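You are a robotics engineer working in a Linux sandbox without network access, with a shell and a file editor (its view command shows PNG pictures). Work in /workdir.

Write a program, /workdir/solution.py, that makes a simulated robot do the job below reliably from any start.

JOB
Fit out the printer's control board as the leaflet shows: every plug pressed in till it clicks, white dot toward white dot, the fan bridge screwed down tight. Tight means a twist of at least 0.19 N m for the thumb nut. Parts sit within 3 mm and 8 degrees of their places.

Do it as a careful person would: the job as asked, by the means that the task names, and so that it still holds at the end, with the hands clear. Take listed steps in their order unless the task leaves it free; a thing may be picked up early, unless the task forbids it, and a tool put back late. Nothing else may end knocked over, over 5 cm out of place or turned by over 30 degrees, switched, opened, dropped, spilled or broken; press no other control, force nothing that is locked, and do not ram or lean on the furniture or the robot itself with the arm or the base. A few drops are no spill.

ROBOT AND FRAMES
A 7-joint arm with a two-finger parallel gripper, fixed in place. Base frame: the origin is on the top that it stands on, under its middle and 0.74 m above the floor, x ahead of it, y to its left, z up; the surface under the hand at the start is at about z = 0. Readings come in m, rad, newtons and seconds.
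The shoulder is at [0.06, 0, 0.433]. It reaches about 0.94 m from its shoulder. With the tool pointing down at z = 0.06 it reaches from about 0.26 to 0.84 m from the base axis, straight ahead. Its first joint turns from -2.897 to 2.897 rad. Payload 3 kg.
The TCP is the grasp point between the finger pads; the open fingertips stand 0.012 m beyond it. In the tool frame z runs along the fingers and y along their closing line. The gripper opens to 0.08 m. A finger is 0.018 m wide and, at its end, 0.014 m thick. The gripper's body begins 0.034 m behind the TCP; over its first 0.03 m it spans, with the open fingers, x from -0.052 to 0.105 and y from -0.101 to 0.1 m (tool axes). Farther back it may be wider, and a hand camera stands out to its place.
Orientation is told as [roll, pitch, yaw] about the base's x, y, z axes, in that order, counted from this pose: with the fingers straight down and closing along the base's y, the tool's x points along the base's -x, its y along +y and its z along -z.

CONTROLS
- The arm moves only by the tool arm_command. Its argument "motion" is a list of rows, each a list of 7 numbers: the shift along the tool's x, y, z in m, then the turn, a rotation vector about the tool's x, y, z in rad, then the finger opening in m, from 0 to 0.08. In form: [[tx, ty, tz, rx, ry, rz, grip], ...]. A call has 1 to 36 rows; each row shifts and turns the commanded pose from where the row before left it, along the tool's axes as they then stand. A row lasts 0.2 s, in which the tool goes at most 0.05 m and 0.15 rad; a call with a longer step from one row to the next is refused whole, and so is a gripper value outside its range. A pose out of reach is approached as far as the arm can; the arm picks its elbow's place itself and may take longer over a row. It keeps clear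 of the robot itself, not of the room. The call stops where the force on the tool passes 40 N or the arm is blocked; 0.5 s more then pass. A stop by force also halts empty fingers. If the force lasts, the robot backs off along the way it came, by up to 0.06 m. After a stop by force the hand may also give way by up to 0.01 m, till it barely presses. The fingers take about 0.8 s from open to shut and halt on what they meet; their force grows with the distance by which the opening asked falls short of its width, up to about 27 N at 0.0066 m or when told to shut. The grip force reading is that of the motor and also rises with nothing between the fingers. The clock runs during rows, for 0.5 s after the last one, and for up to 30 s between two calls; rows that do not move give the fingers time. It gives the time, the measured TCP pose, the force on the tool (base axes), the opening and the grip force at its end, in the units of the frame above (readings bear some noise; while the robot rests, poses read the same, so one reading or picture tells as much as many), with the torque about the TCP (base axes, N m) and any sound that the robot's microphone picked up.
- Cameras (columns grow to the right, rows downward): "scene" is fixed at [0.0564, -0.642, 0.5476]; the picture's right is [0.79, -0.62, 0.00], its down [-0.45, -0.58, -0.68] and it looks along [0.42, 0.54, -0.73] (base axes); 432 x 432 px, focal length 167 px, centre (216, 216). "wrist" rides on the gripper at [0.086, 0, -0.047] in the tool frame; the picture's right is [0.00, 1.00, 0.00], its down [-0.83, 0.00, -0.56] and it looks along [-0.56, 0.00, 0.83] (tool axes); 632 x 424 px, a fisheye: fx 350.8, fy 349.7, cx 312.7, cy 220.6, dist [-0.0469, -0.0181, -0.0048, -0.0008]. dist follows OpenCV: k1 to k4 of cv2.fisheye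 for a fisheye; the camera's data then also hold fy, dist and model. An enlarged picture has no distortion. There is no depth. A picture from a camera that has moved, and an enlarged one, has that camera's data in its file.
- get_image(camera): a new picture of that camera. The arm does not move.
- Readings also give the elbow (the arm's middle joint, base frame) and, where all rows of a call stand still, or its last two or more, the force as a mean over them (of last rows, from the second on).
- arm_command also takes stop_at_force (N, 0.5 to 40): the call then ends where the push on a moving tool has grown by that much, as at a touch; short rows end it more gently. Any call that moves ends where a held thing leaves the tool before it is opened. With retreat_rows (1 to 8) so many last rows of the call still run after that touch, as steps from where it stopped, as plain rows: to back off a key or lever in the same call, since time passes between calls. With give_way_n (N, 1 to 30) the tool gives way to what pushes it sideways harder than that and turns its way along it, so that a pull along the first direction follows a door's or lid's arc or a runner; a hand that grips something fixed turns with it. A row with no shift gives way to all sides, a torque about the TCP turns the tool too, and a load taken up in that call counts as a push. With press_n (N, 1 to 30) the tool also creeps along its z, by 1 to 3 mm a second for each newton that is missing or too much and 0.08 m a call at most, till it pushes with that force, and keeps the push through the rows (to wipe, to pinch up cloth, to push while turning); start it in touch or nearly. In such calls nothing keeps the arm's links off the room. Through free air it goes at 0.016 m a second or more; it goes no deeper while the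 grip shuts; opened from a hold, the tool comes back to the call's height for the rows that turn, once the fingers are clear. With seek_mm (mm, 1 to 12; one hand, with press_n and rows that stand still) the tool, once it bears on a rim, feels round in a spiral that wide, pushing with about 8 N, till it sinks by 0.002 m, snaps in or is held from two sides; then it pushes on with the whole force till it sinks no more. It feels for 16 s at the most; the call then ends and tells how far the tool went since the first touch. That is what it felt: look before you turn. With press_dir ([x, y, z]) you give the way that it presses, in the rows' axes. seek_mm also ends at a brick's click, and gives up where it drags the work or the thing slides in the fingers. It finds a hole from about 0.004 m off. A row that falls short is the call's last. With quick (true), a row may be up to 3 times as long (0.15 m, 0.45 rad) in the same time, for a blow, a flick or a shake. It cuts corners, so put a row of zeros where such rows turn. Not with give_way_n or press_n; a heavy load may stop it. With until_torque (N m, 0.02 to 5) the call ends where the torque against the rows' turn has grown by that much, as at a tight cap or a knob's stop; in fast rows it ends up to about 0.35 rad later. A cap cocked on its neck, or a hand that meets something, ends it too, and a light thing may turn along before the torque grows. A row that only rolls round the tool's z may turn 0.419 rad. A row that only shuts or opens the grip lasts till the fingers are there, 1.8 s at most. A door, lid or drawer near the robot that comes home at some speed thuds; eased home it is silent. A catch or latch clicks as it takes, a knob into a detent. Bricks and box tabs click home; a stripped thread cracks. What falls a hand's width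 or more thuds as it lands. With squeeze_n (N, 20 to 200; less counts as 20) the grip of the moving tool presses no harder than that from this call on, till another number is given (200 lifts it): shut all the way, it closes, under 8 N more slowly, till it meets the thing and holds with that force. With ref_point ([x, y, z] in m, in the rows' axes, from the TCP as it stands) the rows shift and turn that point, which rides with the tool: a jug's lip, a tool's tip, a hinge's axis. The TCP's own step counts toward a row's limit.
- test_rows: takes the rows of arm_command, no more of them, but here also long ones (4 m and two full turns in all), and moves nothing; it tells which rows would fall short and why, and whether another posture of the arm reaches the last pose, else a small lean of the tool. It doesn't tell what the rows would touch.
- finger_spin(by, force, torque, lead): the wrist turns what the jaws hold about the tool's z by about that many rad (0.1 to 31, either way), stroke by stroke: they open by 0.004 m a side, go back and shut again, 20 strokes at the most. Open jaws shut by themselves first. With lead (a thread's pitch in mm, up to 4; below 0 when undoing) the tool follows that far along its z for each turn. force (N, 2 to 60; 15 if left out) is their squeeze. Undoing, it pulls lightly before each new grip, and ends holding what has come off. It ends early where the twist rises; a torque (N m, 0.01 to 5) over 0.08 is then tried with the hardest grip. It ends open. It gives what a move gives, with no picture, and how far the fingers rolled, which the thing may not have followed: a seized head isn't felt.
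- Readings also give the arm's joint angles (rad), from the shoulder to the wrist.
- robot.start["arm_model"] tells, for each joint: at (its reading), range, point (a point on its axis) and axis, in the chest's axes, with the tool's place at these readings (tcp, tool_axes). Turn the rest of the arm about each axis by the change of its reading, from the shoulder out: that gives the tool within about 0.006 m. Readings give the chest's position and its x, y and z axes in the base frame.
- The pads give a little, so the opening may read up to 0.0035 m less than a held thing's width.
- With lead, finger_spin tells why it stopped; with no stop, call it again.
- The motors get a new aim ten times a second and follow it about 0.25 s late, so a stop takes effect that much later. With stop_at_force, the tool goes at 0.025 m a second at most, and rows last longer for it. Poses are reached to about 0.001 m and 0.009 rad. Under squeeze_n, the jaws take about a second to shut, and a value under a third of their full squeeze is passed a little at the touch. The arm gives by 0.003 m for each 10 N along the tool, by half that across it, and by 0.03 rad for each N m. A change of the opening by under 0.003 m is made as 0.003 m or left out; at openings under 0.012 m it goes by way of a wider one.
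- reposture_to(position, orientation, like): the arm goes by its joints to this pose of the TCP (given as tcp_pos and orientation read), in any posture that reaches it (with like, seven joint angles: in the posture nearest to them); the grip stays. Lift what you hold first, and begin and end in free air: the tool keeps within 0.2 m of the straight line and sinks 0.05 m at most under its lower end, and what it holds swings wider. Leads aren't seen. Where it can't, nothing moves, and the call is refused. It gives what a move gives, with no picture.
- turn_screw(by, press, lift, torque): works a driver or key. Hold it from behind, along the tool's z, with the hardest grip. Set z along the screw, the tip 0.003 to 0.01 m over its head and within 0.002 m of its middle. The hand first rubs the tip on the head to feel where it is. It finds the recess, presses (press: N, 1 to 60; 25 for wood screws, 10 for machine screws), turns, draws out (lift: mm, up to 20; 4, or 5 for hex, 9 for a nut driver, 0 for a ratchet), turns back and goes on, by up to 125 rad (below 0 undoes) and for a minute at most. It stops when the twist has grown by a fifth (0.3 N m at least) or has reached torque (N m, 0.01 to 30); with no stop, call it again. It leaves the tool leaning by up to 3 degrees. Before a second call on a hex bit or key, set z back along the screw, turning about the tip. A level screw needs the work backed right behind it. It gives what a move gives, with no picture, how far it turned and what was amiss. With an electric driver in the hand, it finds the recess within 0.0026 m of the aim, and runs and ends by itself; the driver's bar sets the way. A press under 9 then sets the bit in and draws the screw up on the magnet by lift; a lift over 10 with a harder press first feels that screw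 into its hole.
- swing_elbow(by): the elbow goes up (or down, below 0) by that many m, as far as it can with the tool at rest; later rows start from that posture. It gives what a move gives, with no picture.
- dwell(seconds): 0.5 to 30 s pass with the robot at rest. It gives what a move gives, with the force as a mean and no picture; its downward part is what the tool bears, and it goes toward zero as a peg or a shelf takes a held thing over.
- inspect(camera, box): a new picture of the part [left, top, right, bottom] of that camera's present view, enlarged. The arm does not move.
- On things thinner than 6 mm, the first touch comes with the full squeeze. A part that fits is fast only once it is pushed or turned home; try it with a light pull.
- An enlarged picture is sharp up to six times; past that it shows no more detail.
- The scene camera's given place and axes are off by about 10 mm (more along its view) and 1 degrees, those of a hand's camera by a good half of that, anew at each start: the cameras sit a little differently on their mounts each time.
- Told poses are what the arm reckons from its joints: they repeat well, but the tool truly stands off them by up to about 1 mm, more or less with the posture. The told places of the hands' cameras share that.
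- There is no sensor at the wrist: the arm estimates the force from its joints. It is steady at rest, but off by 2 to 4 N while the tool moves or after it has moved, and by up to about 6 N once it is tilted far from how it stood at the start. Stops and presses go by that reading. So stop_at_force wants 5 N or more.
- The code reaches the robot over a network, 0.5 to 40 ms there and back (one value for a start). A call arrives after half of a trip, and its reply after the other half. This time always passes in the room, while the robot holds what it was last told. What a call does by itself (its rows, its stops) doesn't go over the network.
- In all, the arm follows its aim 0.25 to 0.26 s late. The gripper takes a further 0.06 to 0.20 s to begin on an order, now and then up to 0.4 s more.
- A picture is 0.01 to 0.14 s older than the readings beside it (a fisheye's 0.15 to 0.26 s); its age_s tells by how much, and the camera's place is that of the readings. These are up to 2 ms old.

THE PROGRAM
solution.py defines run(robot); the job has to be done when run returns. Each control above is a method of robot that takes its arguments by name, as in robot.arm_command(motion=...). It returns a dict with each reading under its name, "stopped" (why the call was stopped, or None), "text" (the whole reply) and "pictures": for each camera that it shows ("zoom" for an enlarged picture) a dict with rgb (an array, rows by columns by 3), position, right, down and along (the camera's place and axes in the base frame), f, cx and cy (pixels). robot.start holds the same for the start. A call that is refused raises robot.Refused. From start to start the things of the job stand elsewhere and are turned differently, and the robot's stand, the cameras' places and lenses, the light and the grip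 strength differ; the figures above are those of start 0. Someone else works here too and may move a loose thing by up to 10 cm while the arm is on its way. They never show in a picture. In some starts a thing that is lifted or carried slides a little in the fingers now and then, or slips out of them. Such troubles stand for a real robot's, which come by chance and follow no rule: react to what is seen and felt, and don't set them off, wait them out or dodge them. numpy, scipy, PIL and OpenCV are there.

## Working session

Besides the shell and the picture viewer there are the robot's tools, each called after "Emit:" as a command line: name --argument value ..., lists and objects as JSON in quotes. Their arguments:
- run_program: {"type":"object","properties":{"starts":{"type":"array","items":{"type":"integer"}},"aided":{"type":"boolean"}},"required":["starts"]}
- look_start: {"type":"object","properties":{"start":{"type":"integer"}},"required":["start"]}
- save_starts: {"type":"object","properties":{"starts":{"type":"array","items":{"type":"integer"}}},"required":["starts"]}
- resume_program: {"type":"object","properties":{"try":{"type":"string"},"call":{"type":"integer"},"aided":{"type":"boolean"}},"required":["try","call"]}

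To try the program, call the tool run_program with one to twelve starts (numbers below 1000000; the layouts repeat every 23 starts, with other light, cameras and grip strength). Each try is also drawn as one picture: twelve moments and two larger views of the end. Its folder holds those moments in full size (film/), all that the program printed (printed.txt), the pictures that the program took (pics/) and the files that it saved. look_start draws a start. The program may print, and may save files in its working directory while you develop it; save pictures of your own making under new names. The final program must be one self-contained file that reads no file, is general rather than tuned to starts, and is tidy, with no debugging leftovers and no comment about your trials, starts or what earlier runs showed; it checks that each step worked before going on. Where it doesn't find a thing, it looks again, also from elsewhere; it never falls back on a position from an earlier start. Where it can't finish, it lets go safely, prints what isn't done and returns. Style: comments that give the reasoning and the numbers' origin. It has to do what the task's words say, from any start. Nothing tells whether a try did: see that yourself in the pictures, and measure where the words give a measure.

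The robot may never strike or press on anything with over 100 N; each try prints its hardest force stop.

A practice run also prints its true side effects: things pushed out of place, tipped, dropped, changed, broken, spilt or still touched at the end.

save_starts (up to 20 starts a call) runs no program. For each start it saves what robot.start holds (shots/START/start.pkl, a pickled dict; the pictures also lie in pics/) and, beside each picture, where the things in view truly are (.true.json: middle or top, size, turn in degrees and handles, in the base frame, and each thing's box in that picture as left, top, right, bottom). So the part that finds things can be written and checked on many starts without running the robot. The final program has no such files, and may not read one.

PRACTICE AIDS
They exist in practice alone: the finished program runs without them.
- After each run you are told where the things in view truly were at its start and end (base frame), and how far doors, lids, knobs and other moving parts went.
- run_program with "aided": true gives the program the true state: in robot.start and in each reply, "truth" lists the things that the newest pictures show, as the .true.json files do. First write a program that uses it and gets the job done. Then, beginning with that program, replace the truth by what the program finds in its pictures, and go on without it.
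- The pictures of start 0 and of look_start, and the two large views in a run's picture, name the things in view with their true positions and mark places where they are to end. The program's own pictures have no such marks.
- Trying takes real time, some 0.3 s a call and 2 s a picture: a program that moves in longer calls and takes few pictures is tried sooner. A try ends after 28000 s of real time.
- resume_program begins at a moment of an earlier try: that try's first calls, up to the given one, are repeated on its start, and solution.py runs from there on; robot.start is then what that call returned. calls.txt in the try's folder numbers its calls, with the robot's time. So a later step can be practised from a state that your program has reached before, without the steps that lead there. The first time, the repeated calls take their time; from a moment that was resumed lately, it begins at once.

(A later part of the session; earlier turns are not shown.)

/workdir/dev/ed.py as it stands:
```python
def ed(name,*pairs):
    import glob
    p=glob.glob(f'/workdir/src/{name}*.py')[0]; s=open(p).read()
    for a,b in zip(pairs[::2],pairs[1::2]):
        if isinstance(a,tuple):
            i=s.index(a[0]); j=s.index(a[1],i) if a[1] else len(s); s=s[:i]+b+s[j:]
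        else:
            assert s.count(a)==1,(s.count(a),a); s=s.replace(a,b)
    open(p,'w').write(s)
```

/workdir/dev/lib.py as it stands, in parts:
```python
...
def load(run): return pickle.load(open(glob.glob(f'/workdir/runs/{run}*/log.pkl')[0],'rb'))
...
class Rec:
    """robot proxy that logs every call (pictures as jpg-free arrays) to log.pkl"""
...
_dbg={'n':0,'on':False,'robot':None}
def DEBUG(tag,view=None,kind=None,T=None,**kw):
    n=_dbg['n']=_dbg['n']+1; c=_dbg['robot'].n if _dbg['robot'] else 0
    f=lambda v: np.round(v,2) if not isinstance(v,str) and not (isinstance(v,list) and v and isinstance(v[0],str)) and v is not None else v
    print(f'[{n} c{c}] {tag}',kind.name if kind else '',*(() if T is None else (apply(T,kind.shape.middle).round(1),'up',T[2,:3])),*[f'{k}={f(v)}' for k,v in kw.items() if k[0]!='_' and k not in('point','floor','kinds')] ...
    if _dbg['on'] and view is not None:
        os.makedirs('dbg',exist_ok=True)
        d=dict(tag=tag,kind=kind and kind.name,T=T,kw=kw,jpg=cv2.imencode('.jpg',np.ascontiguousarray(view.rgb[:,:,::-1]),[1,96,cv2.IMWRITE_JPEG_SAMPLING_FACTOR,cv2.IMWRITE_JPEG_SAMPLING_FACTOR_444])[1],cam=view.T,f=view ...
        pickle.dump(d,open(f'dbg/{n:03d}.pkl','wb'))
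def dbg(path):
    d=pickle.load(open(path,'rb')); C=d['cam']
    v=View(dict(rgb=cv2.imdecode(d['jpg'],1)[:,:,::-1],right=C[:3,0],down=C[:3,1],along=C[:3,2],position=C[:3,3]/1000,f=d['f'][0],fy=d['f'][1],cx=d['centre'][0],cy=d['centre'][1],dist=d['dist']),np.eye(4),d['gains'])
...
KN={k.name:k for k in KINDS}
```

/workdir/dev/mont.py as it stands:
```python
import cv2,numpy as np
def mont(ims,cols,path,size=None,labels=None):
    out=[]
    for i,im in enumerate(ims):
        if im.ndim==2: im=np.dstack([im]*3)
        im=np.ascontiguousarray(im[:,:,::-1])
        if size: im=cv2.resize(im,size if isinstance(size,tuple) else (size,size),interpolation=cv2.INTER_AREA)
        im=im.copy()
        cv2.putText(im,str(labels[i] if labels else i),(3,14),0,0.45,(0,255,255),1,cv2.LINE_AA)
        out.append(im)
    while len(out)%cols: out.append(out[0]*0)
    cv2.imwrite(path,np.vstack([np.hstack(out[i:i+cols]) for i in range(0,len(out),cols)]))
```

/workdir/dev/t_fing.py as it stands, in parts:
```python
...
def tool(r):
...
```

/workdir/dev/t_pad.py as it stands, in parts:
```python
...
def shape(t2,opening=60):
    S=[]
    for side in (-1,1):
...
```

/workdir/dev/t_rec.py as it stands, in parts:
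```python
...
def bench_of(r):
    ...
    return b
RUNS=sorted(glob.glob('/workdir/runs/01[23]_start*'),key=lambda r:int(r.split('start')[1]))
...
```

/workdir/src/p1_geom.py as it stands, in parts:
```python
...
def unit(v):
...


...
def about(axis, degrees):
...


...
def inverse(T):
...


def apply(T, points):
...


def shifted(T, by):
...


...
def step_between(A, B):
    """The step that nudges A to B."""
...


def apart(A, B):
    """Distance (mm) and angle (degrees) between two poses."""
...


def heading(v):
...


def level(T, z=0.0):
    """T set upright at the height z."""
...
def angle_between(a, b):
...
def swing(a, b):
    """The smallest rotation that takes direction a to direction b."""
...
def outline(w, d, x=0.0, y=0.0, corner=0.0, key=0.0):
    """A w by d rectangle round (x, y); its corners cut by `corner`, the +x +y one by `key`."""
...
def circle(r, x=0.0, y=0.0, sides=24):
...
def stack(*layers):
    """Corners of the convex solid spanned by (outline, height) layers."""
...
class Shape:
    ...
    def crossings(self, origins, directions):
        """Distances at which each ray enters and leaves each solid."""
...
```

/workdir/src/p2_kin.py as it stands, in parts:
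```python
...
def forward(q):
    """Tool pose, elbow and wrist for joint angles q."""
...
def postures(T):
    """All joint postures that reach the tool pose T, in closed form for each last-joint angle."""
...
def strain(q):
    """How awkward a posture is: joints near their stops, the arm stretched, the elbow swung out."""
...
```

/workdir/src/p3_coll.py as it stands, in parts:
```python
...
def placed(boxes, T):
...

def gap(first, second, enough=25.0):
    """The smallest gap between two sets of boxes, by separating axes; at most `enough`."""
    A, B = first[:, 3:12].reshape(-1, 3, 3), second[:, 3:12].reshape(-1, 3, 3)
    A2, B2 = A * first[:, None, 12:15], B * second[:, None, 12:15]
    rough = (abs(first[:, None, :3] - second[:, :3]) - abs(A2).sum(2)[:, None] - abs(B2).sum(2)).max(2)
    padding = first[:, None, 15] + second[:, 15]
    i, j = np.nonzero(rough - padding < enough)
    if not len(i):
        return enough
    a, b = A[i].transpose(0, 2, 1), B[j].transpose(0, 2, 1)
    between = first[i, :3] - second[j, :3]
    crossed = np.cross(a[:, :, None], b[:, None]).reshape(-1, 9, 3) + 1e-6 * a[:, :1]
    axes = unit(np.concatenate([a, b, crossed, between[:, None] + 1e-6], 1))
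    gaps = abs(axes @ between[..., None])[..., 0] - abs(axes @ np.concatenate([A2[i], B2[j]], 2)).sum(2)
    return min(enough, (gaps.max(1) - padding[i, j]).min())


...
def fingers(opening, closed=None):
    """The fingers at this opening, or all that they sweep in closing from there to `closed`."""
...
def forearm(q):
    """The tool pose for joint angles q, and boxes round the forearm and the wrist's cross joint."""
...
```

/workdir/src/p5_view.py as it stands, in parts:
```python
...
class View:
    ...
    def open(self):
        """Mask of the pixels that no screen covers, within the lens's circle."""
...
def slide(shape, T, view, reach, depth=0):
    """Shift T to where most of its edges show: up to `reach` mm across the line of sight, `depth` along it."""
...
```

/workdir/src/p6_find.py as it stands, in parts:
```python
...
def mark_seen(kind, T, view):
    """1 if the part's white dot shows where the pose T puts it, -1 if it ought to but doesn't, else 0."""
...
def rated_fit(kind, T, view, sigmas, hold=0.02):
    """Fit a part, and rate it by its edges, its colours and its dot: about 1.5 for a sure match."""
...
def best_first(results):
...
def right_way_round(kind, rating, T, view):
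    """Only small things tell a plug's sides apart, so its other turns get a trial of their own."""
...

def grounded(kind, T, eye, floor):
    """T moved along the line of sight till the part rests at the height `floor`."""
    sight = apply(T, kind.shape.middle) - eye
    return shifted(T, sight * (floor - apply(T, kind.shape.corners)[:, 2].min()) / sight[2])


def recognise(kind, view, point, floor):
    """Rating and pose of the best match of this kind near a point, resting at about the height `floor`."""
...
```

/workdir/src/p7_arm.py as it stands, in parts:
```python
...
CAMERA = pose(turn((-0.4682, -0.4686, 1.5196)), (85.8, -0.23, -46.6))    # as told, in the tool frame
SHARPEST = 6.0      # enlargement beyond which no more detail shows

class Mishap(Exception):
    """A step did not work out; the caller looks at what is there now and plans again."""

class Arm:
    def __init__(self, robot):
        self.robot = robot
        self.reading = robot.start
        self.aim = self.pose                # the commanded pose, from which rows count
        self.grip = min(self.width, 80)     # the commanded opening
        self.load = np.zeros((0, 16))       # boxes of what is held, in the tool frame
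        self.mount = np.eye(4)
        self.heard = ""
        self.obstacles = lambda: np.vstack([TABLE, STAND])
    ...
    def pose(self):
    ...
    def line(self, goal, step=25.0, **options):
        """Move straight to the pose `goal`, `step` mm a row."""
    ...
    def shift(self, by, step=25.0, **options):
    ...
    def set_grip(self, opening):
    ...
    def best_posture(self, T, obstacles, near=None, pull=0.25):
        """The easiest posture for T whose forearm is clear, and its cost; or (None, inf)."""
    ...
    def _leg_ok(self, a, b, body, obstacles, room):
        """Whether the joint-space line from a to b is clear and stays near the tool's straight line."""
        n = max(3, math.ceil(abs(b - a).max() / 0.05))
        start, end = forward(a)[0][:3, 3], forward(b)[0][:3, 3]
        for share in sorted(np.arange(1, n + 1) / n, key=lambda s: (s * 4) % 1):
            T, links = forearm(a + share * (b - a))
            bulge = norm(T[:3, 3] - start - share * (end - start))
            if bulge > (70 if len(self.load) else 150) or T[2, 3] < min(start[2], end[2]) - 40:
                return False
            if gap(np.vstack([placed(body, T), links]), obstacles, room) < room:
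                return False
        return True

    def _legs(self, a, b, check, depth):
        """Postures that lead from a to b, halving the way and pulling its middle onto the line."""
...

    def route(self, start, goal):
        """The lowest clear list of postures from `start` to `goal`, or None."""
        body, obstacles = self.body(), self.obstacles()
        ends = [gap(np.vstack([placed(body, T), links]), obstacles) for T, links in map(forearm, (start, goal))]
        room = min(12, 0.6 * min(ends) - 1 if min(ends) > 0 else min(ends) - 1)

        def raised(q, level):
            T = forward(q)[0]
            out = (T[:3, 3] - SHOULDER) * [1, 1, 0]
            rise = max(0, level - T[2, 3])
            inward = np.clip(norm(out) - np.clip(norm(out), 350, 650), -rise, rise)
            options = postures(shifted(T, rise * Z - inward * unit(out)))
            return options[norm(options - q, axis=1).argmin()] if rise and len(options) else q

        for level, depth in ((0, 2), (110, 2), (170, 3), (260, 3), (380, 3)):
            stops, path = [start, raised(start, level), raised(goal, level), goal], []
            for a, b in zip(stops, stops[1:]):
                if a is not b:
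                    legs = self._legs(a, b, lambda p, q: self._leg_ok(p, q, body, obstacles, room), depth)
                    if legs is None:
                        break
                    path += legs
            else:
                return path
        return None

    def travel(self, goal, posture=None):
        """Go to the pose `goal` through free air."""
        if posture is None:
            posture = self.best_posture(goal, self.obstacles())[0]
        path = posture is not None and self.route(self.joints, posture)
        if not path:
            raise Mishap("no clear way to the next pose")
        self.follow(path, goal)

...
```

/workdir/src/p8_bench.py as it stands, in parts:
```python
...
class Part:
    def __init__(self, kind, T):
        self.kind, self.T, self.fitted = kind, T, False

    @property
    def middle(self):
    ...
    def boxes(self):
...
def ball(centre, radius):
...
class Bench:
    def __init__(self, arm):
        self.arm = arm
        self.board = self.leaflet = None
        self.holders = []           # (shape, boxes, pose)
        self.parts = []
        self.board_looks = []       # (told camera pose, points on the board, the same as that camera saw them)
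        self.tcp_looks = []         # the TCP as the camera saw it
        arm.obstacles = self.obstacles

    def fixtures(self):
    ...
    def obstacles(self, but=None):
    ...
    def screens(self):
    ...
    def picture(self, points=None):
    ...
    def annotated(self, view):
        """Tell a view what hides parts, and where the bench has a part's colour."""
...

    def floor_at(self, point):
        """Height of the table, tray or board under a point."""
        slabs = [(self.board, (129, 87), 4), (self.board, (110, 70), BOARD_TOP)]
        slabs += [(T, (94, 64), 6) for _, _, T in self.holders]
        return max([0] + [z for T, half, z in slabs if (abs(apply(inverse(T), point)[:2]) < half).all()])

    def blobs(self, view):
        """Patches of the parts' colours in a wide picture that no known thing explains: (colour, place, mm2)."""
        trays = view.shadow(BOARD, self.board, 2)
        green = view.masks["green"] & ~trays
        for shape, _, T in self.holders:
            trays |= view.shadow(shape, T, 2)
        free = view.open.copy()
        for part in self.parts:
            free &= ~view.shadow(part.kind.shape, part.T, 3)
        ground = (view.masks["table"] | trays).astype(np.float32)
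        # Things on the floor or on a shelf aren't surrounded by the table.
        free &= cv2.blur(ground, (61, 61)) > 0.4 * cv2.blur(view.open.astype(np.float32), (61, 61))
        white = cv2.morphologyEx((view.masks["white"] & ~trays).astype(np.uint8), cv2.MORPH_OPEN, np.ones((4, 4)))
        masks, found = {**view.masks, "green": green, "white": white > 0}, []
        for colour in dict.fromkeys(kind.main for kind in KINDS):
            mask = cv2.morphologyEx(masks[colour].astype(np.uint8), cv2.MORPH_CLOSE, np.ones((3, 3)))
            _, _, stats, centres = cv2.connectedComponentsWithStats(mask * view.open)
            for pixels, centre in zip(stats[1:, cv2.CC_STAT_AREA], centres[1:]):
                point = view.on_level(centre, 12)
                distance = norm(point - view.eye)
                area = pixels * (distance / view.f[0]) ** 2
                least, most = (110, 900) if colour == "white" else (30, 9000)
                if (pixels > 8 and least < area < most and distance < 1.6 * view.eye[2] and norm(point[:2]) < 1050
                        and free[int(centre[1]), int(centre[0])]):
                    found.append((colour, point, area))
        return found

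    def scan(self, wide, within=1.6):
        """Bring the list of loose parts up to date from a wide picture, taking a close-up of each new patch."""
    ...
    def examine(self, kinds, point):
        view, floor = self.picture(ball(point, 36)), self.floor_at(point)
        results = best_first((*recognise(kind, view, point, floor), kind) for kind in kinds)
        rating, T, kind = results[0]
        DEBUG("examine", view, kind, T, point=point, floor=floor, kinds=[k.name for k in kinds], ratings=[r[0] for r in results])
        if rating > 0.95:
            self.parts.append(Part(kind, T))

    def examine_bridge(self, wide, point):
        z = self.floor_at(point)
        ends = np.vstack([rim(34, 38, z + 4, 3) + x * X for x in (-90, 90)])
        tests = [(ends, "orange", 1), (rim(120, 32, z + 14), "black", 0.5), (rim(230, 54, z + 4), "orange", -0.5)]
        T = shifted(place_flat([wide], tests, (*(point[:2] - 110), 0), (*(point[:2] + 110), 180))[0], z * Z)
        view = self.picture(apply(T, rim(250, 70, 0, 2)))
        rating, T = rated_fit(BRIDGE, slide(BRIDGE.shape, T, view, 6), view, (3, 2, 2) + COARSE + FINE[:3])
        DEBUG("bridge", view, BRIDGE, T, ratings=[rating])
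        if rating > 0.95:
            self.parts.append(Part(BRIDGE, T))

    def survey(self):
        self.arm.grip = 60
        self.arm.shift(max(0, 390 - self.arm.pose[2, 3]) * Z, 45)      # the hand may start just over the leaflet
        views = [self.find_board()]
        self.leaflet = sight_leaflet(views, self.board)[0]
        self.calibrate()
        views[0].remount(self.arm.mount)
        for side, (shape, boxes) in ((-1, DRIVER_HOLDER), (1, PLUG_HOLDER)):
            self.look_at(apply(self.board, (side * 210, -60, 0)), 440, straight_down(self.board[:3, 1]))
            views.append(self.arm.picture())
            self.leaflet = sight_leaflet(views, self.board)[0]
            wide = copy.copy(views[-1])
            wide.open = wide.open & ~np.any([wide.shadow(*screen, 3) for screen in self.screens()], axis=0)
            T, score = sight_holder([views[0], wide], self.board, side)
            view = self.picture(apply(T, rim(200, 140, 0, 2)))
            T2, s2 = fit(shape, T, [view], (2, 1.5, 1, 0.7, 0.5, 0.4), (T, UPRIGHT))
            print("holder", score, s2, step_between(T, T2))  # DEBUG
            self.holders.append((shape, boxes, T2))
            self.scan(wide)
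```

```bash
cd /workdir/dev && cat > ../src/p9_plan.py <<'EOF'
# ----------------------------------------------------------------------------------------------
# Choosing how to take a part and where to put it.
#
# Most plugs lie on their side. Near the table the hand can lean by some 47 degrees one way and
# 37 the other, which is nearly a quarter turn: enough to stand a plug on the table, from where it
# is taken again from above. A fuse can't stand, so it goes straight into its socket, leaning.
# A part that lies awkwardly is first laid down in the open.
# ----------------------------------------------------------------------------------------------

CLOSINGS = (about(Z, 90) @ FINGERS_DOWN, FINGERS_DOWN, about(X, 90) @ FINGERS_DOWN)     # along the part's x, y, z
FLIPS = (np.eye(3), about(Z, 180))
FIT, STAND_UP, LAY = "fit", "stand", "lay"
CLEAR = 1.0         # the least planned gap: about the accuracy of the arm


@functools.cache
def profile(kind, axis):
    """The part as seen along a closing axis: points 0.8 mm apart, and where its two sides lie at each."""
    steps, R = np.arange(-26, 26.1, 0.8), CLOSINGS[axis]
    points = np.array([(u, 0, w) for u in steps for w in steps]) @ R.T + kind.shape.middle
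    enter, leave = kind.shape.crossings(points, np.tile(R[:, 1], (len(points), 1)))
    hit = leave > enter
    keep = hit.any(1)
    return points[keep], np.where(hit, enter, np.inf).min(1)[keep], np.where(hit, leave, -np.inf).max(1)[keep]


@functools.cache
def grips(kind, axis, tilt):
    """Where fingers from this direction hold a part: the TCP in its frame, the width, the pads' area in touch."""
    points, near, far = profile(kind, axis)
    R = CLOSINGS[axis] @ about(Y, tilt)
    x, _, z = ((points - kind.shape.middle) @ R).T.astype(np.float32)
    places = np.array([(u, 0, z.min() - TIP + depth) for u in np.arange(-15, 15.1, 1.5) for depth in range(2, 22)], np.float32)
    ahead = z - places[:, 2:]
    inside = np.minimum(FINGER_HALF - abs(x - places[:, :1]), TIP - ahead)
    # The jaws stop on the widest thing that they might meet, and hold where both of them touch.
    low = np.where(inside > -1.2, near, np.inf).min(1, keepdims=True)
    high = np.where(inside > -1.2, far, -np.inf).max(1, keepdims=True)
    area = 0.64 * ((inside > 0.5) & (ahead > -4.7) & (near < low + 0.25) & (far > high - 0.25)).sum(1)
    good = area > 6
    places, low, high = places[good], low[good], high[good]
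    return kind.shape.middle + (places + (low + high) / 2 * Y) @ R.T, (high - low)[:, 0].astype(float), area[good]


def lowest(boxes, up):
    """How low the boxes reach, along the direction `up`."""
    reach = (abs(up @ boxes[:, 3:12].reshape(-1, 3, 3)) * boxes[:, 12:15]).sum(1) + boxes[:, 15]
    return (boxes[:, :3] @ up - reach).min()


def leaning(kind, up, fingers_along, lean):
    """The part on the level z = 0 with its side `up` on top, tipped by `lean` degrees to right the hand."""
    R = swing(up, Z)
    R = about(unit(np.cross(R @ fingers_along, -Z)), lean) @ R
    return pose(R, -(kind.shape.corners @ R[2]).min() * Z)


class Move:
    """A way to take a part (`grasp`, the tool in its frame) and to let it go (`rest`, as leaning() gives it)."""

    def __init__(self, purpose, up, taken, grasp, width, lean, cost):
        self.purpose, self.up, self.grasp, self.width, self.lean, self.cost = purpose, up, grasp, width, lean, cost
        self.tool = taken @ grasp
        self.opening = self.posture = self.goal = self.goal_posture = None


class Planner:
    def __init__(self, bench, part, slot):
        self.bench, self.arm, self.part, self.kind, self.slot = bench, bench.arm, part, part.kind, slot
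        self.obstacles = bench.obstacles(but=part)

    def poses(self, skews):
        """The part's poses to plan for, each with a cost: as it is, or as the closing jaws will turn it."""
        T, middle = self.part.T, self.part.middle
        if self.kind.round and abs(T[2, 2]) > 0.9:
            return [(T @ pose(about(Z, a)), 0) for a in range(0, 180, 15)]
        return [(pose(about(Z, a), middle) @ shifted(T, -middle), abs(a) / 10) for a in skews]

    def leans(self, R, places, width, up, limit, ground):
        """For each finger place, the least lean at which the part can be set down with the hand clear."""
        needed = np.full(len(places), np.inf)
        for lean in range(limit, -1, -1):
            rest = leaning(self.kind, up, R[:, 2], lean)
            height, tool_up = apply(rest, places)[:, 2], rest[2, :3] @ R
            needed[(height + lowest(HAND, tool_up) > ground + 2 * CLEAR)
                   & (height + lowest(fingers(width), tool_up) > CLEAR)] = lean
        return needed

    def purposes(self, R):
        """What a grasp from this direction may serve for: (purpose, side on top, most lean, cost)."""
        kind, slant = self.kind, angle_between(R[:, 2], -Z)
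        if slant < 7 or (slant < 55 and not kind.lean):
            yield FIT, Z, 0 if slant < 7 else 14, 0.25 * min(slant, 6) + 0.02 * slant
        if kind.lean and slant < 75:
            yield STAND_UP, Z, kind.lean, 5 + 0.01 * slant + 4 * self.part.moves * (self.part.T[2, 2] > 0.9)
        for up in (X, -X):
            if angle_between(R[:, 2], -up) < 65 and self.part.T[2, 2] < 0.9:
                yield LAY, up, 14, 10 + 0.02 * angle_between(R[:, 2], -up) + 4 * self.part.moves

    def candidates(self, skews):
        """Lists of moves, one for each direction and purpose, that keep the hand above the ground."""
        kind = self.kind
        for (T, penalty), axis, tilt, flip in itertools.product(
                self.poses(skews), (1,) if kind.round or kind is BRIDGE else range(3), range(0, 360, 3), FLIPS):
            R = CLOSINGS[axis] @ about(Y, tilt) @ flip
            tool_up = T[2, :3] @ R
            if tool_up[2] > -0.45 or abs(tool_up[1]) > 0.5:
                continue
            places, widths, areas = grips(kind, axis, tilt)
            if not len(places):
                continue
            tcps, width = apply(T, places), widths.max()
            tips = tcps[:, None] + stack((outline(2 * FINGER_HALF, width + 30), TIP)) @ (T[:3, :3] @ R).T
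            free = ((tips[..., 2] - self.bench.floor_at(tips)).min(1) > CLEAR) & (tcps[:, 2] + lowest(HAND, tool_up) > CLEAR)
            if not free.any():
                continue
            places, widths = places[free], widths[free]
            # A firm hold is wanted, about the middle of the pads and no deeper than it need be.
            aside, _, ahead = ((kind.shape.middle - places) @ R).T
            costs = penalty + 60 / areas[free] + 0.02 * abs(aside) - 0.02 * ahead
            for purpose, up, limit, cost in self.purposes(R):
                leans = self.leans(R, places, width, up, limit, -self.slot[2, 3] if purpose is FIT else 0)
                total = costs + cost + 3 * (leans / (limit + 1)) ** 2
                if np.isfinite(total).any():
                    yield total, (purpose, up, T, R, places, widths, leans)

    def can_take(self, move):
        """Find an opening with which the fingers get down round the part."""
        own = self.part.boxes
        if gap(placed(HAND, move.tool), np.vstack([self.obstacles, own]), CLEAR) < CLEAR:
            return False
        for margin, cost in ((8, 0), (5, 0.3), (3, 1)):
            move.opening = min(move.width + 2 * margin, 80)
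            if gap(placed(fingers(move.opening, move.width), move.tool), self.obstacles, CLEAR) >= CLEAR:
                way = np.vstack([placed(fingers(move.opening), shifted(move.tool, h * Z)) for h in (0, 7, 15, 25)])
                if gap(way, np.vstack([self.obstacles, own]), CLEAR) > 0.5 * CLEAR:
                    move.cost += cost
                    return True
        return False

    def room_at(self, move, goal):
        """The hand's gap to everything when the part is at `goal` and the fingers open to let go."""
        return gap(placed(np.vstack([HAND, fingers(move.width + 6, move.width)]), goal @ move.grasp), self.obstacles, 3)

    def can_fit(self, move):
        """Find the turn and the least lean with which the hand gets the part to its place."""
        options = []
        for a in self.kind.turns[::3 if self.kind.round else 1]:
            for lean in range(move.lean, 15 if move.grasp[2, 2] > -0.99 else 1, 2):
                goal = self.slot @ pose(about(Z, a)) @ leaning(self.kind, Z, move.grasp[:3, 2], lean)
                room = self.room_at(move, goal)
                if room >= CLEAR:
                    posture, cost = self.arm.best_posture(goal @ move.grasp, self.obstacles, move.posture, 0.1)
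                    options.append((cost + 0.4 * (3 - room) + 3 * (lean ** 2 - move.lean ** 2) / 225, lean, goal, posture))
                    break
        if options:
            cost, move.lean, move.goal, move.goal_posture = min(options, key=lambda option: option[0])
            move.cost += cost
        return move.goal_posture is not None

    def can_set_down(self, move):
        """Find a bare spot near by, and a turn, for setting the part on the table."""
        rest, best = leaning(self.kind, move.up, move.grasp[:3, 2], move.lean), math.inf
        spots = self.bench.bare_spots(self.part)
        for spot in spots[np.argsort(norm(spots - self.part.middle, axis=1) + norm(spots - self.slot[:3, 3], axis=1))][:60]:
            inward = unit((SHOULDER - spot) * [1, 1, 0])
            for a in range(0, 360, 20):
                goal = pose(about(Z, a), spot) @ rest
                # A lying part is best taken with its top toward the robot, the fingers pointing outward.
                cost = 2 * (1 - goal[:3, 2] @ inward) * (move.purpose is LAY)
                hand = placed(np.vstack([HAND, fingers(move.width + 16)]), goal @ move.grasp)
                if cost < best and gap(hand, self.obstacles[len(TABLE):], 12) >= 12:
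                    posture, effort = self.arm.best_posture(goal @ move.grasp, self.obstacles, move.posture, 0.15)
                    if cost + effort < best:
                        best, move.goal, move.goal_posture = cost + effort, goal, posture
            if best < 1:
                break
            best -= 0.05
        return move.goal is not None

    def first_workable(self, costs, purpose, up, T, R, places, widths, leans):
        """The cheapest of these finger places that the arm reaches and that collides with nothing."""
        strays = abs(norm((apply(T, places) - SHOULDER)[:, :2], axis=1) - 500)      # from the middle of the reach
        for _ in range(10):
            i = costs.argmin()
            if costs[i] == math.inf:
                break
            move = Move(purpose, up, T, pose(R, places[i]), widths[i], int(leans[i]), costs[i])
            costs[norm(places - places[i], axis=1) < 2] = math.inf
            if self.can_take(move):
                move.posture, effort = self.arm.best_posture(move.tool, self.obstacles, pull=0.15)
                move.cost += effort
                if move.posture is None:
                    costs[strays > strays[i] - 3] = math.inf
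                elif purpose is not FIT or self.can_fit(move):
                    return move
        return None

    def moves(self):
        """Workable moves, the best first. Grasps askew to the part's faces come last."""
        for skews in ((0,), (-12, 12, -24, 24)):
            found = []
            for costs, details in sorted(self.candidates(skews), key=lambda item: item[0].min()) + [(None, None)]:
                found.sort(key=lambda move: move.cost)
                while found and (costs is None or found[0].cost < costs.min() + 0.5):
                    move = found.pop(0)
                    if move.purpose is FIT or self.can_set_down(move):
                        yield move
                move = costs is not None and self.first_workable(costs, *details)
                found += [move] if move else []
EOF
python - <<'EOF'
from ed import ed
ed('p8',('    def floor_at','    def blobs'),'''    def floor_at(self, points):
        """Height of the table, tray or board under each point."""
        slabs = [(self.board, (129, 87), 4), (self.board, (110, 70), BOARD_TOP)]
        slabs += [(T, (94, 64), 6) for _, _, T in self.holders]
        return np.max([z * (abs(apply(inverse(T), points)[..., :2]) < half).all(-1) for T, half, z in slabs], axis=0)

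    def settled(self, kind, T, eye, most):
        """T moved along the line of sight, which a picture tells least about, till the part rests on something."""
        sight = unit(apply(T, kind.shape.middle) - eye)
        shifts = np.linspace(-most, most, 41)[:, None] * sight
        points = apply(T, kind.shape.points) + shifts[:, None]
        return shifted(T, shifts[abs((points[..., 2] - self.floor_at(points)).min(1)).argmin()])

    def note_bare_table(self, view):
        """Remember the places within easy reach that a wide picture shows to be bare table."""
        votes = view.votes(self.grid[:, None] + stack((circle(45, sides=12), 0), (circle(20, sides=6), 0)), "table")
        self.bare |= (votes > 0).mean(1) > 0.9

    def bare_spots(self, part):
        things = self.obstacles(but=part)[len(TABLE):]
        return np.array([spot for spot in self.grid[self.bare]
                         if gap(box(spot, spot + 60 * Z)[None], things, 50) >= 50]).reshape(-1, 3)

''','''        arm.obstacles = self.obstacles
''','''        self.grid = np.array([SHOULDER * X + about(Z, a) @ X * r for r in range(390, 640, 40) for a in range(-120, 121, 5)])
        self.bare = np.zeros(len(self.grid), bool)
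        arm.obstacles = self.obstacles
''','''        self.kind, self.T, self.fitted = kind, T, False
''','''        self.kind, self.T, self.fitted = kind, T, False
        self.moves = 0      # how often it has been set on the table
''')
EOF
cat > t_plan.py <<'EOF'
from t_rec import *
R=pickle.load(open('rec_all.pkl','rb'))
def world(r):
    b=bench_of(r); a=Arm.__new__(Arm); a.reading={'joint angles':b.q,'width':.06}; a.grip=60; a.load=np.zeros((0,16)); b.arm=a; a.obstacles=b.obstacles
    b.grid=np.array([SHOULDER * X + about(Z, a) @ X * r for r in range(390, 640, 40) for a in range(-120, 121, 5)]); b.bare=np.zeros(len(b.grid),bool)
    for f in sorted(glob.glob(r+'/dbg/*.pkl')):
        if pickle.load(open(f,'rb'))['tag']=='wide': b.note_bare_table(b.annotated(dbg(f)['view']))
    for f,_,kn,p,res,_ in R:
        if not f.startswith(r+'/'): continue
        kn=max(res,key=lambda n:res[n][0]); k=KN[kn]; T=res[kn][1]
        if k in(RADIO,STICK): continue
        T=b.settled(k,T,pickle.load(open(f,'rb'))['cam'][:3,3],12); P=Part(k,T)
        if k.round: P.T=pose(p=P.middle*[1,1,0]+b.floor_at(P.middle)*Z)
        if all(norm(P.middle-q.middle)>15 for q in b.parts): b.parts.append(P)
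    H=b.holders[1][2]; b.parts+=[Part(RADIO,H@pose(p=(70,35,6))),Part(STICK,H@pose(p=(46,-35,6)))]
    for t in b.truth:
        if t['name']=='fan bridge': b.parts.append(Part(BRIDGE,pose(about(Z,t['yaw']),np.array(t['centre'])*[1000,1000,0])))
    return b
def slot_of(b,k,i):
    S=[(x,y,0) for q,x,y,*_ in SOCKETS if q is k] or {SPACER:[(-96,35,0),(96,35,0)],BRIDGE:[(0,35,34)],NUT:[(-96,35,42),(96,35,42)]}[k]
    return b.board@pose(p=S[min(i,len(S)-1)])
def sim(r):
    b=world(r); out=f"{r.split('start')[1]} n={len(b.parts)} bare={b.bare.sum()}: "; tt=time.time(); det=[]
    for k in KINDS:
        for i,P in enumerate([p for p in b.parts if p.kind is k]):
            out+=' '+k.name[:3]+':'; slot=slot_of(b,k,i)
            for step in range(4):
                t=time.time(); m=next(Planner(b,P,slot).moves(),None); t=time.time()-t
                if m is None: out+=f'NONE(r={norm((P.middle-SHOULDER)[:2]):.0f},p={P.middle.round()},up={P.T[2,:3]})'; break
                out+=f'{m.purpose[0]}{m.lean or ""}'+(f'[{m.cost:.0f}]' if m.cost-{FIT:0,STAND_UP:5,LAY:10}[m.purpose]>(9 if k in(RED,YELLOW) else 4.5) else '')
                det.append(f'{k.name} {m.purpose} cost {m.cost:.1f} lean {m.lean} w {m.width:.1f} open {m.opening:.0f} tcp {m.grasp[:3,3]} slant {angle_between(m.grasp[:3,2],-Z):.0f} up@pick {m.tool[2,:3]} z {m.tool[2,3]:.1f} strain {strain(m.posture):.1f} {strain(m.goal_posture):.1f} t {t:.1f}')
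                if m.purpose is FIT: break
                P.T=pose(swing(m.goal[:3,:3]@m.up,Z)@m.goal[:3,:3],m.goal[:3,3]); P.T[2,3]-=apply(P.T,k.shape.corners)[:,2].min(); P.moves+=1
            P.T=slot; P.fitted=True
    return out+f'  t={time.time()-tt:.0f}',det
if __name__=='__main__':
    if len(sys.argv)>1:
        o,d=sim(RUNS[int(sys.argv[1])]); print(o); print('\n'.join(d))
    else:
        with Pool(2) as P:
            for o,d in P.imap(sim,RUNS): print(o,flush=True)
EOF
python t_plan.py 0
```

```text
0 n=18 bare=57:  blu:ls5f blu:lsf blu:s4s[10]f blu:sf gol:l1sf gre:s2f gre:s2f gre:s2f red:lf13[14] yel:lf12[12] rel:s1f wir:f fir:f spa:f spa:f fan:f thu:f thu:f  t=22
blue driver lay cost 11.5 lean 0 w 13.7 open 24 tcp [ 9.44 -1.   20.18] slant 102 up@pick [-0.05  0.11 -0.99] z 16.8 strain 0.1 0.0 t 0.6
blue driver stand cost 9.2 lean 5 w 13.6 open 30 tcp [ 8.68 -1.   26.81] slant 66 up@pick [-0.41 -0.   -0.91] z 16.9 strain 1.5 0.1 t 0.4
blue driver fit cost 0.6 lean 0 w 13.7 open 30 tcp [ 0.   -1.   23.55] slant 0 up@pick [ 0. -0. -1.] z 23.6 strain 0.0 0.0 t 0.5
blue driver lay cost 12.2 lean 0 w 22.9 open 29 tcp [11.22 -5.   11.45] slant 90 up@pick [-0.08 -0.17 -0.98] z 23.1 strain 0.0 0.1 t 0.5
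blue driver stand cost 8.8 lean 0 w 13.7 open 30 tcp [10.95 -1.   23.97] slant 36 up@pick [ 0.81  0.   -0.59] z 19.2 strain 2.1 0.0 t 0.4
blue driver fit cost 0.4 lean 0 w 13.7 open 30 tcp [ 0.   -1.   23.55] slant 0 up@pick [ 0.  0. -1.] z 23.6 strain 0.0 0.0 t 0.4
blue driver stand cost 7.8 lean 4 w 13.7 open 30 tcp [12.91 -1.   24.76] slant 63 up@pick [-0.53  0.03 -0.85] z 20.3 strain 0.1 0.2 t 0.4
blue driver stand cost 9.8 lean 0 w 13.7 open 30 tcp [ 5.87 -1.   24.63] slant 12 up@pick [ 0.21  0.   -0.98] z 24.6 strain 0.0 0.0 t 0.5
blue driver fit cost 0.6 lean 0 w 13.7 open 30 tcp [ 0.   -1.   23.55] slant 0 up@pick [-0.  0. -1.] z 23.6 strain 0.0 0.0 t 0.4
blue driver stand cost 6.5 lean 0 w 12.9 open 29 tcp [ 0.    8.1  26.68] slant 33 up@pick [ 0.85  0.08 -0.52] z 26.3 strain 0.0 0.0 t 0.3
blue driver fit cost 0.6 lean 0 w 13.7 open 30 tcp [ 0.   -1.   23.55] slant 0 up@pick [ 0.  0. -1.] z 23.6 strain 0.0 0.0 t 0.4
gold driver lay cost 11.5 lean 1 w 22.9 open 39 tcp [-7.87  4.54 11.45] slant 90 up@pick [ 0.4  -0.18 -0.9 ] z 22.0 strain 0.1 0.1 t 0.2
gold driver stand cost 8.9 lean 0 w 13.7 open 30 tcp [-10.95  -1.    23.97] slant 36 up@pick [ 0.81 -0.   -0.59] z 19.2 strain 2.1 0.0 t 0.5
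gold driver fit cost 0.6 lean 0 w 13.7 open 30 tcp [ 0.   -1.   23.55] slant 0 up@pick [-0.  0. -1.] z 23.6 strain 0.0 0.0 t 0.5
green plug stand cost 6.3 lean 2 w 15.1 open 31 tcp [ 9.11 -0.05 22.19] slant 39 up@pick [ 0.78  0.01 -0.63] z 16.5 strain 0.0 0.0 t 0.5
green plug fit cost 0.6 lean 0 w 15.1 open 31 tcp [ 0.   -0.05 22.05] slant 0 up@pick [-0. -0. -1.] z 22.1 strain 0.0 0.0 t 0.5
green plug stand cost 7.1 lean 2 w 15.1 open 31 tcp [ 8.48 -0.05 21.42] slant 39 up@pick [ 0.78 -0.   -0.63] z 16.2 strain 1.0 0.0 t 0.4
green plug fit cost 0.7 lean 0 w 15.1 open 31 tcp [ 0.   -0.05 22.05] slant 0 up@pick [-0.  0. -1.] z 22.1 strain 0.0 0.0 t 0.3
green plug stand cost 6.2 lean 2 w 15.1 open 31 tcp [ 8.48 -0.05 21.42] slant 39 up@pick [ 0.78 -0.01 -0.63] z 16.3 strain 0.1 0.0 t 0.4
green plug fit cost 0.7 lean 0 w 15.1 open 31 tcp [ 0.   -0.05 22.05] slant 0 up@pick [-0.  0. -1.] z 22.1 strain 0.0 0.0 t 0.3
red fuse lay cost 13.6 lean 0 w 19.0 open 35 tcp [12.38  0.    8.85] slant 93 up@pick [ 0.01 -0.07 -1.  ] z 15.6 strain 0.0 0.0 t 0.2
red fuse fit cost 14.0 lean 13 w 19.0 open 35 tcp [13.85  0.   17.94] slant 48 up@pick [ 0.67  0.   -0.74] z 16.5 strain 2.0 0.0 t 0.2
yellow fuse lay cost 12.6 lean 0 w 19.0 open 25 tcp [-11.3   0.    9.5] slant 90 up@pick [-0.01 -0.   -1.  ] z 14.3 strain 0.0 0.0 t 0.3
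yellow fuse fit cost 11.9 lean 12 w 19.0 open 35 tcp [-14.05   0.    17.01] slant 51 up@pick [ 0.63  0.   -0.78] z 16.7 strain 0.5 0.0 t 0.2
relay stand cost 6.1 lean 1 w 22.0 open 38 tcp [ 7.71  0.   23.85] slant 39 up@pick [ 0.77  0.01 -0.63] z 16.4 strain 0.0 0.2 t 0.6
relay fit cost 1.0 lean 0 w 22.0 open 38 tcp [ 0.    0.   22.85] slant 0 up@pick [-0. -0. -1.] z 22.9 strain 0.0 0.0 t 0.5
wireless module fit cost 4.1 lean 0 w 24.0 open 40 tcp [-3.03  0.   34.19] slant 12 up@pick [ 0.21 -0.   -0.98] z 40.2 strain 0.0 0.0 t 0.8
firmware stick fit cost 0.9 lean 0 w 18.0 open 34 tcp [ 0.   0.  34.7] slant 0 up@pick [ 0. -0. -1.] z 40.7 strain 0.0 0.0 t 0.6
spacer fit cost 1.0 lean 0 w 15.9 open 32 tcp [-3.   0.  28.7] slant 0 up@pick [ 0.  0. -1.] z 28.7 strain 0.0 0.0 t 2.3
spacer fit cost 0.8 lean 0 w 15.9 open 32 tcp [ 0.   0.  28.7] slant 0 up@pick [ 0.  0. -1.] z 28.7 strain 0.0 0.0 t 2.2
fan bridge fit cost 0.6 lean 0 w 40.0 open 56 tcp [ 0.   0.  17.1] slant 0 up@pick [ 0.  0. -1.] z 17.1 strain 0.0 0.0 t 0.4
thumb nut fit cost 1.6 lean 0 w 24.7 open 41 tcp [ 0.   0.  17.1] slant 0 up@pick [ 0.  0. -1.] z 17.1 strain 0.0 0.0 t 2.8
thumb nut fit cost 1.6 lean 0 w 24.7 open 41 tcp [ 0.   0.  17.1] slant 0 up@pick [ 0.  0. -1.] z 17.1 strain 0.0 0.0 t 2.7
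```

```bash
cd /workdir/dev && cat > ../src/pa_job.py <<'EOF'
# ----------------------------------------------------------------------------------------------
# The job
# ----------------------------------------------------------------------------------------------

TOUCH = 7.0         # N; the force reading is off by up to 4 N in motion


class Job:
    def __init__(self, robot):
        self.arm = Arm(robot)
        self.bench = Bench(self.arm)
        self.in_hand = None         # the held part's pose in the tool frame

    def go_above(self, tool, posture, height):
        """Bring the hand to that height over a pose, in a posture from which it can go down to it."""
        goal = shifted(tool, height * Z)
        options = postures(goal)
        if not len(options):
            raise Mishap("out of reach")
        self.arm.travel(goal, options[norm(options - posture, axis=1).argmin()])

    def approach(self, part, slot):
        """Bring the open hand over the part, and settle on a move from a close-up of it."""
        arm = self.arm
        for looks in range(4):
            for move in itertools.islice(Planner(self.bench, part, slot).moves(), 6):
                top = apply(part.T, part.kind.shape.corners)[:, 2].max()
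                height = top + 12 - lowest(placed(fingers(move.opening), move.tool), Z)
                distance, angle = apart(arm.pose, shifted(move.tool, height * Z))
                DEBUG("plan", kind=part.kind, purpose=move.purpose, cost=move.cost, lean=move.lean, width=move.width, opening=move.opening, tcp=move.grasp[:3, 3], up=move.tool[2, :3], d=[distance, angle])
                if looks and distance < 25 and angle < 20:
                    arm.grip = move.opening
                    arm.line(shifted(move.tool, (height - 5) * Z))
                    return move
                try:
                    self.go_above(move.tool, move.posture, height)
                    break
                except NoWay:
                    continue
            else:
                raise Mishap(f"no way to take the {part.kind.name}")
            arm.set_grip(max(move.opening, 46))
            if not self.bench.refit(part):
                raise Mishap(f"the {part.kind.name} isn't where it was")
        raise Mishap("no settled plan")

    def take(self, part, move):
        arm = self.arm
        above = arm.aim
        stopped = arm.line(move.tool, 3, stop_at_force=TOUCH)
        DEBUG("down", stopped=stopped, off=step_between(move.tool, arm.pose)[:3], force=arm.force)
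        if arm.pose[2, 3] > move.tool[2, 3] + 2.5:
            arm.line(above)
            raise Mishap("the hand met something on its way down")
        arm.set_grip(0)
        self.in_hand = inverse(arm.pose) @ move.tool @ inverse(move.grasp)
        self.in_hand[1, 3] = inverse(move.grasp)[1, 3]      # the jaws centre it
        arm.load = placed(part.kind.boxes, self.in_hand)
        DEBUG("grip", width=arm.width, want=move.width, force=arm.force, ff=arm.reading["finger_force"])
        arm.line(above, 10)
        if not -4 < arm.width - move.width < 2:
            raise Mishap("the grip missed")

    def see_held(self, part, also=np.zeros((0, 3))):
        """Measure how the part sits in the fingers, in a picture that also shows the given points."""
        kind, tool = part.kind, self.arm.pose
        guess = tool @ self.in_hand
        view = self.bench.picture(np.vstack([ball(apply(guess, kind.shape.middle), kind.radius + 6), also]))
        rating, T = rated_fit(kind, slide(kind.shape, guess, view, 3), view, COARSE + FINE)
        DEBUG("held", view, kind, T, ratings=[rating], change=step_between(self.in_hand, inverse(tool) @ T) * [1, 1, 1, 57, 57, 57])
        self.in_hand, part.T = inverse(tool) @ T, T
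        return view

    def set_down(self, part, move):
        arm, kind = self.arm, part.kind
        self.go_above(move.goal @ move.grasp, move.goal_posture, 15)
        self.see_held(part)
        grasp = inverse(self.in_hand)
        for lean in range(60):
            goal = leaning(kind, move.up, grasp[:3, 2], lean)
            goal = pose(about(Z, heading(arm.pose[:3, 1]) - heading((goal @ grasp)[:3, 1])), move.goal[:3, 3] * [1, 1, 0]) @ goal
            if lowest(placed(np.vstack([HAND, fingers(move.width)]), goal @ grasp), Z) > 0.5:
                break
        stopped = arm.line(shifted(goal @ grasp, 0.3 * Z), 2, stop_at_force=TOUCH)
        DEBUG("set", lean=lean, stopped=stopped, off=step_between(goal @ grasp, arm.pose)[:3], force=arm.force)
        self.let_go(move.width + 16, 40)
        part.T = pose(swing(goal[:3, :3] @ move.up, Z) @ goal[:3, :3], goal[:3, 3])
        part.T[2, 3] -= apply(part.T, kind.shape.corners)[:, 2].min()
        part.moves += 1

    def let_go(self, opening, rise):
        self.arm.set_grip(min(opening, 80))
        self.arm.load, self.in_hand = np.zeros((0, 16)), None
        self.arm.shift(rise * Z, 15)

    def line_up(self, part, move, height):
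        """Hold the part squarely at that height over its place, judged from pictures that show both."""
        arm, bench = self.arm, self.bench
        place = inverse(bench.board) @ move.goal
        self.go_above(move.goal @ move.grasp, move.goal_posture, height + 6)
        for _ in range(3):
            view = self.see_held(part, ball(apply(bench.board, place[:3, 3]), 36))
            view.screens.append((part.kind.shape, part.T))
            board, score = fit(BOARD, slide(BOARD, bench.board, view, 3), [view], FINE, (bench.board, np.diag([1, 1, 1, 1e5, 1e5, 1e5])))
            goal = shifted(board @ place, height * Z)
            view.screens.pop()
            DEBUG("lineup", view, part.kind, part.T, _board=board, score=score, board=step_between(bench.board @ place, board @ place) * [1, 1, 1, 57, 57, 57], off=step_between(part.T, goal) * [1, 1, 1, 57, 57, 57])
            if norm(step_between(part.T, goal)[:2]) < 0.7 and apart(part.T, goal)[0] < 2 and apart(part.T, goal)[1] < 2:
                break
            arm.line(goal @ inverse(self.in_hand), 5)
        return board @ place @ inverse(self.in_hand)

    def plug_in(self, part, move, depth):
        arm = self.arm
        home = self.line_up(part, move, depth + 2.5)
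        stopped = arm.line(shifted(home, -1.5 * Z), 1.5, stop_at_force=TOUCH)
        DEBUG("enter", stopped=stopped, off=step_between(home, arm.pose)[:3], force=arm.force, text=arm.reading["text"])
        if move.lean == 0:
            stopped = arm.rest(10, press_n=30, press_dir=(-arm.pose[2, :3]).tolist())
            DEBUG("press", stopped=stopped, off=step_between(home, arm.pose)[:3], force=arm.force, text=arm.reading["text"])
            arm.aim = arm.pose
        self.see_held(part)
        self.let_go(move.width + 6, 25)
        part.T = level(move.goal, BOARD_TOP)
        part.fitted = True
        self.bench.refit(part)
        DEBUG("seated", off=step_between(level(move.goal, BOARD_TOP), part.T) * [1, 1, 1, 57, 57, 57])

    def fit_part(self, kind, x, y, depth):
        slot = self.bench.board @ pose(p=(x, y, 0))
        part = min((p for p in self.bench.parts if p.kind is kind and not p.fitted), key=lambda p: norm(p.middle - slot[:3, 3]))
        for _ in range(5):
            move = self.approach(part, slot)
            self.take(part, move)
            if move.purpose is FIT:
                return self.plug_in(part, move, depth)
            self.set_down(part, move)
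EOF
python - <<'EOF'
from ed import ed
ed('p7','''class Arm:
''','''class NoWay(Mishap):
    """There is no clear way to a pose; nothing has moved."""


class Arm:
''','raise Mishap("no clear way to the next pose")','raise NoWay("no clear way to the next pose")',
('    def route','    def travel'),'''    def route(self, start, goal):
        """The lowest clear list of postures from `start` to `goal`, over the top of all parts; or None."""
        body, obstacles = self.body(), self.obstacles()

        def room(q):
            T, links = forearm(q)
            return gap(np.vstack([placed(body, T), links]), obstacles)

        def raised(q, height):
            T = forward(q)[0]
            out = (T[:3, 3] - SHOULDER) * [1, 1, 0]
            rise = max(0, height - lowest(placed(body, T), Z))
            inward = np.clip(norm(out) - np.clip(norm(out), 350, 650), -rise, rise) * min(1, height / 200)
            options = postures(shifted(T, rise * Z - inward * unit(out)))
            return options[norm(options - q, axis=1).argmin()] if rise > 4 and len(options) else q

        for height, depth in ((CARRY_HEIGHT, 3), (110, 2), (170, 3), (260, 3), (380, 3)):
            stops, path = [start, raised(start, height), raised(goal, height), goal], []
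            for a, b in zip(stops, stops[1:]):
                if a is not b:
                    least = min(room(a), room(b))
                    least = min(8, 0.6 * least, least) - 1
                    legs = self._legs(a, b, lambda p, q: self._leg_ok(p, q, body, obstacles, least), depth)
                    if legs is None:
                        break
                    path += legs
            else:
                return path
        return None

''','SHARPEST = 6.0 ','CARRY_HEIGHT = 68   # under the hand and its load: the posts, the tallest things on the board, reach 55\nSHARPEST = 6.0 ',
"T[2, 3] < min(start[2], end[2]) - 40:","T[2, 3] < min(start[2], end[2]) - (40 if T[2, 3] > 110 else 8):")
ed('p9',('def lowest','def leaning'),'')
ed('p3','def gap(','''def lowest(boxes, up):
    """How low the boxes reach, along the direction `up`."""
    reach = (abs(up @ boxes[:, 3:12].reshape(-1, 3, 3)) * boxes[:, 12:15]).sum(1) + boxes[:, 15]
    return (boxes[:, :3] @ up - reach).min()


def gap(''')
ed('p8','''        if rating > 0.95:
            self.parts.append(Part(kind, T))

''','''        if rating > 0.95:
            self.parts.append(Part(kind, plain_pose(kind, self.settled(kind, T, view.eye, 12))))

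    def examine_pockets(self):
        """The two tall plugs show little from above, so their pockets in the tray are tried directly."""
        tray = self.holders[1][2]
        for kind, place in ((RADIO, (70, 35, 6)), (STICK, (46, -35, 6))):
            view = self.picture(ball(apply(tray, place) + 20 * Z, 36))
            guesses = [slide(kind.shape, tray @ pose(about(Z, a), place), view, 4) for a in (0, 180)]
            rating, T = best_first(rated_fit(kind, T, view, FINE, 20) for T in guesses)[0]
            DEBUG("pocket", view, kind, T, ratings=[rating])
            if rating > 0.8:
                self.parts.append(Part(kind, T))

    def refit(self, part):
        """Measure a part anew from near by; False if it isn't there."""
        kind = part.kind
        view = self.picture(ball(part.middle, kind.radius + 18))
        rating, T = rated_fit(kind, slide(kind.shape, part.T, view, 6), view, COARSE + FINE)
        rating, T = right_way_round(kind, rating, T, view)
        first = rating  # DEBUG
        if rating < 1.25 and kind is not BRIDGE:
            rating, T = best_first([(rating, T), recognise(kind, view, part.middle, self.floor_at(part.middle))])[0]
        DEBUG("refit", view, kind, T, ratings=[first, rating], dot=mark_seen(kind, T, view), change=step_between(part.T, T) * [1, 1, 1, 57, 57, 57], settle=(self.settled(kind, T, view.eye, 4) - T)[2, 3])
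        if rating > 0.9:
            part.T = plain_pose(kind, T if part.fitted else self.settled(kind, T, view.eye, 0.8))
        return rating > 0.9

''','''            self.scan(wide)''','''            self.note_bare_table(wide)
            if side > 0:
                self.examine_pockets()
            self.scan(wide)''')
ed('p6','def grounded','''def plain_pose(kind, T):
    """Of a round part's equal poses, the one whose x axis is most nearly up; a spacer is never upside down."""
    if kind is SPACER and T[2, 2] < 0:
        T = T @ pose(about(X, 180), kind.height * Z)
    return T @ pose(about(Z, heading(T[2]))) if kind.round else T


def grounded''')
EOF
cat > ../solution.py <<'EOF'
import sys,time,traceback; sys.path.insert(0,'/workdir/dev')
from lib import *
import lib
def run(robot):
    out=sys.stdout; sys.stdout=open('log.txt','w')
    robot=Rec(robot); j=Job(robot); lib._dbg.update(on=True,robot=robot,arm=j.arm)
    try:
        j.bench.survey()
        for i in (0,5,8,10,12):
            k,x,y,w,d,h=SOCKETS[i]
            j.fit_part(k,x,y,h)
    except Exception: traceback.print_exc(file=sys.stdout)
    sys.stdout.flush(); sys.stdout=out
EOF
```

```text
(no output)
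```

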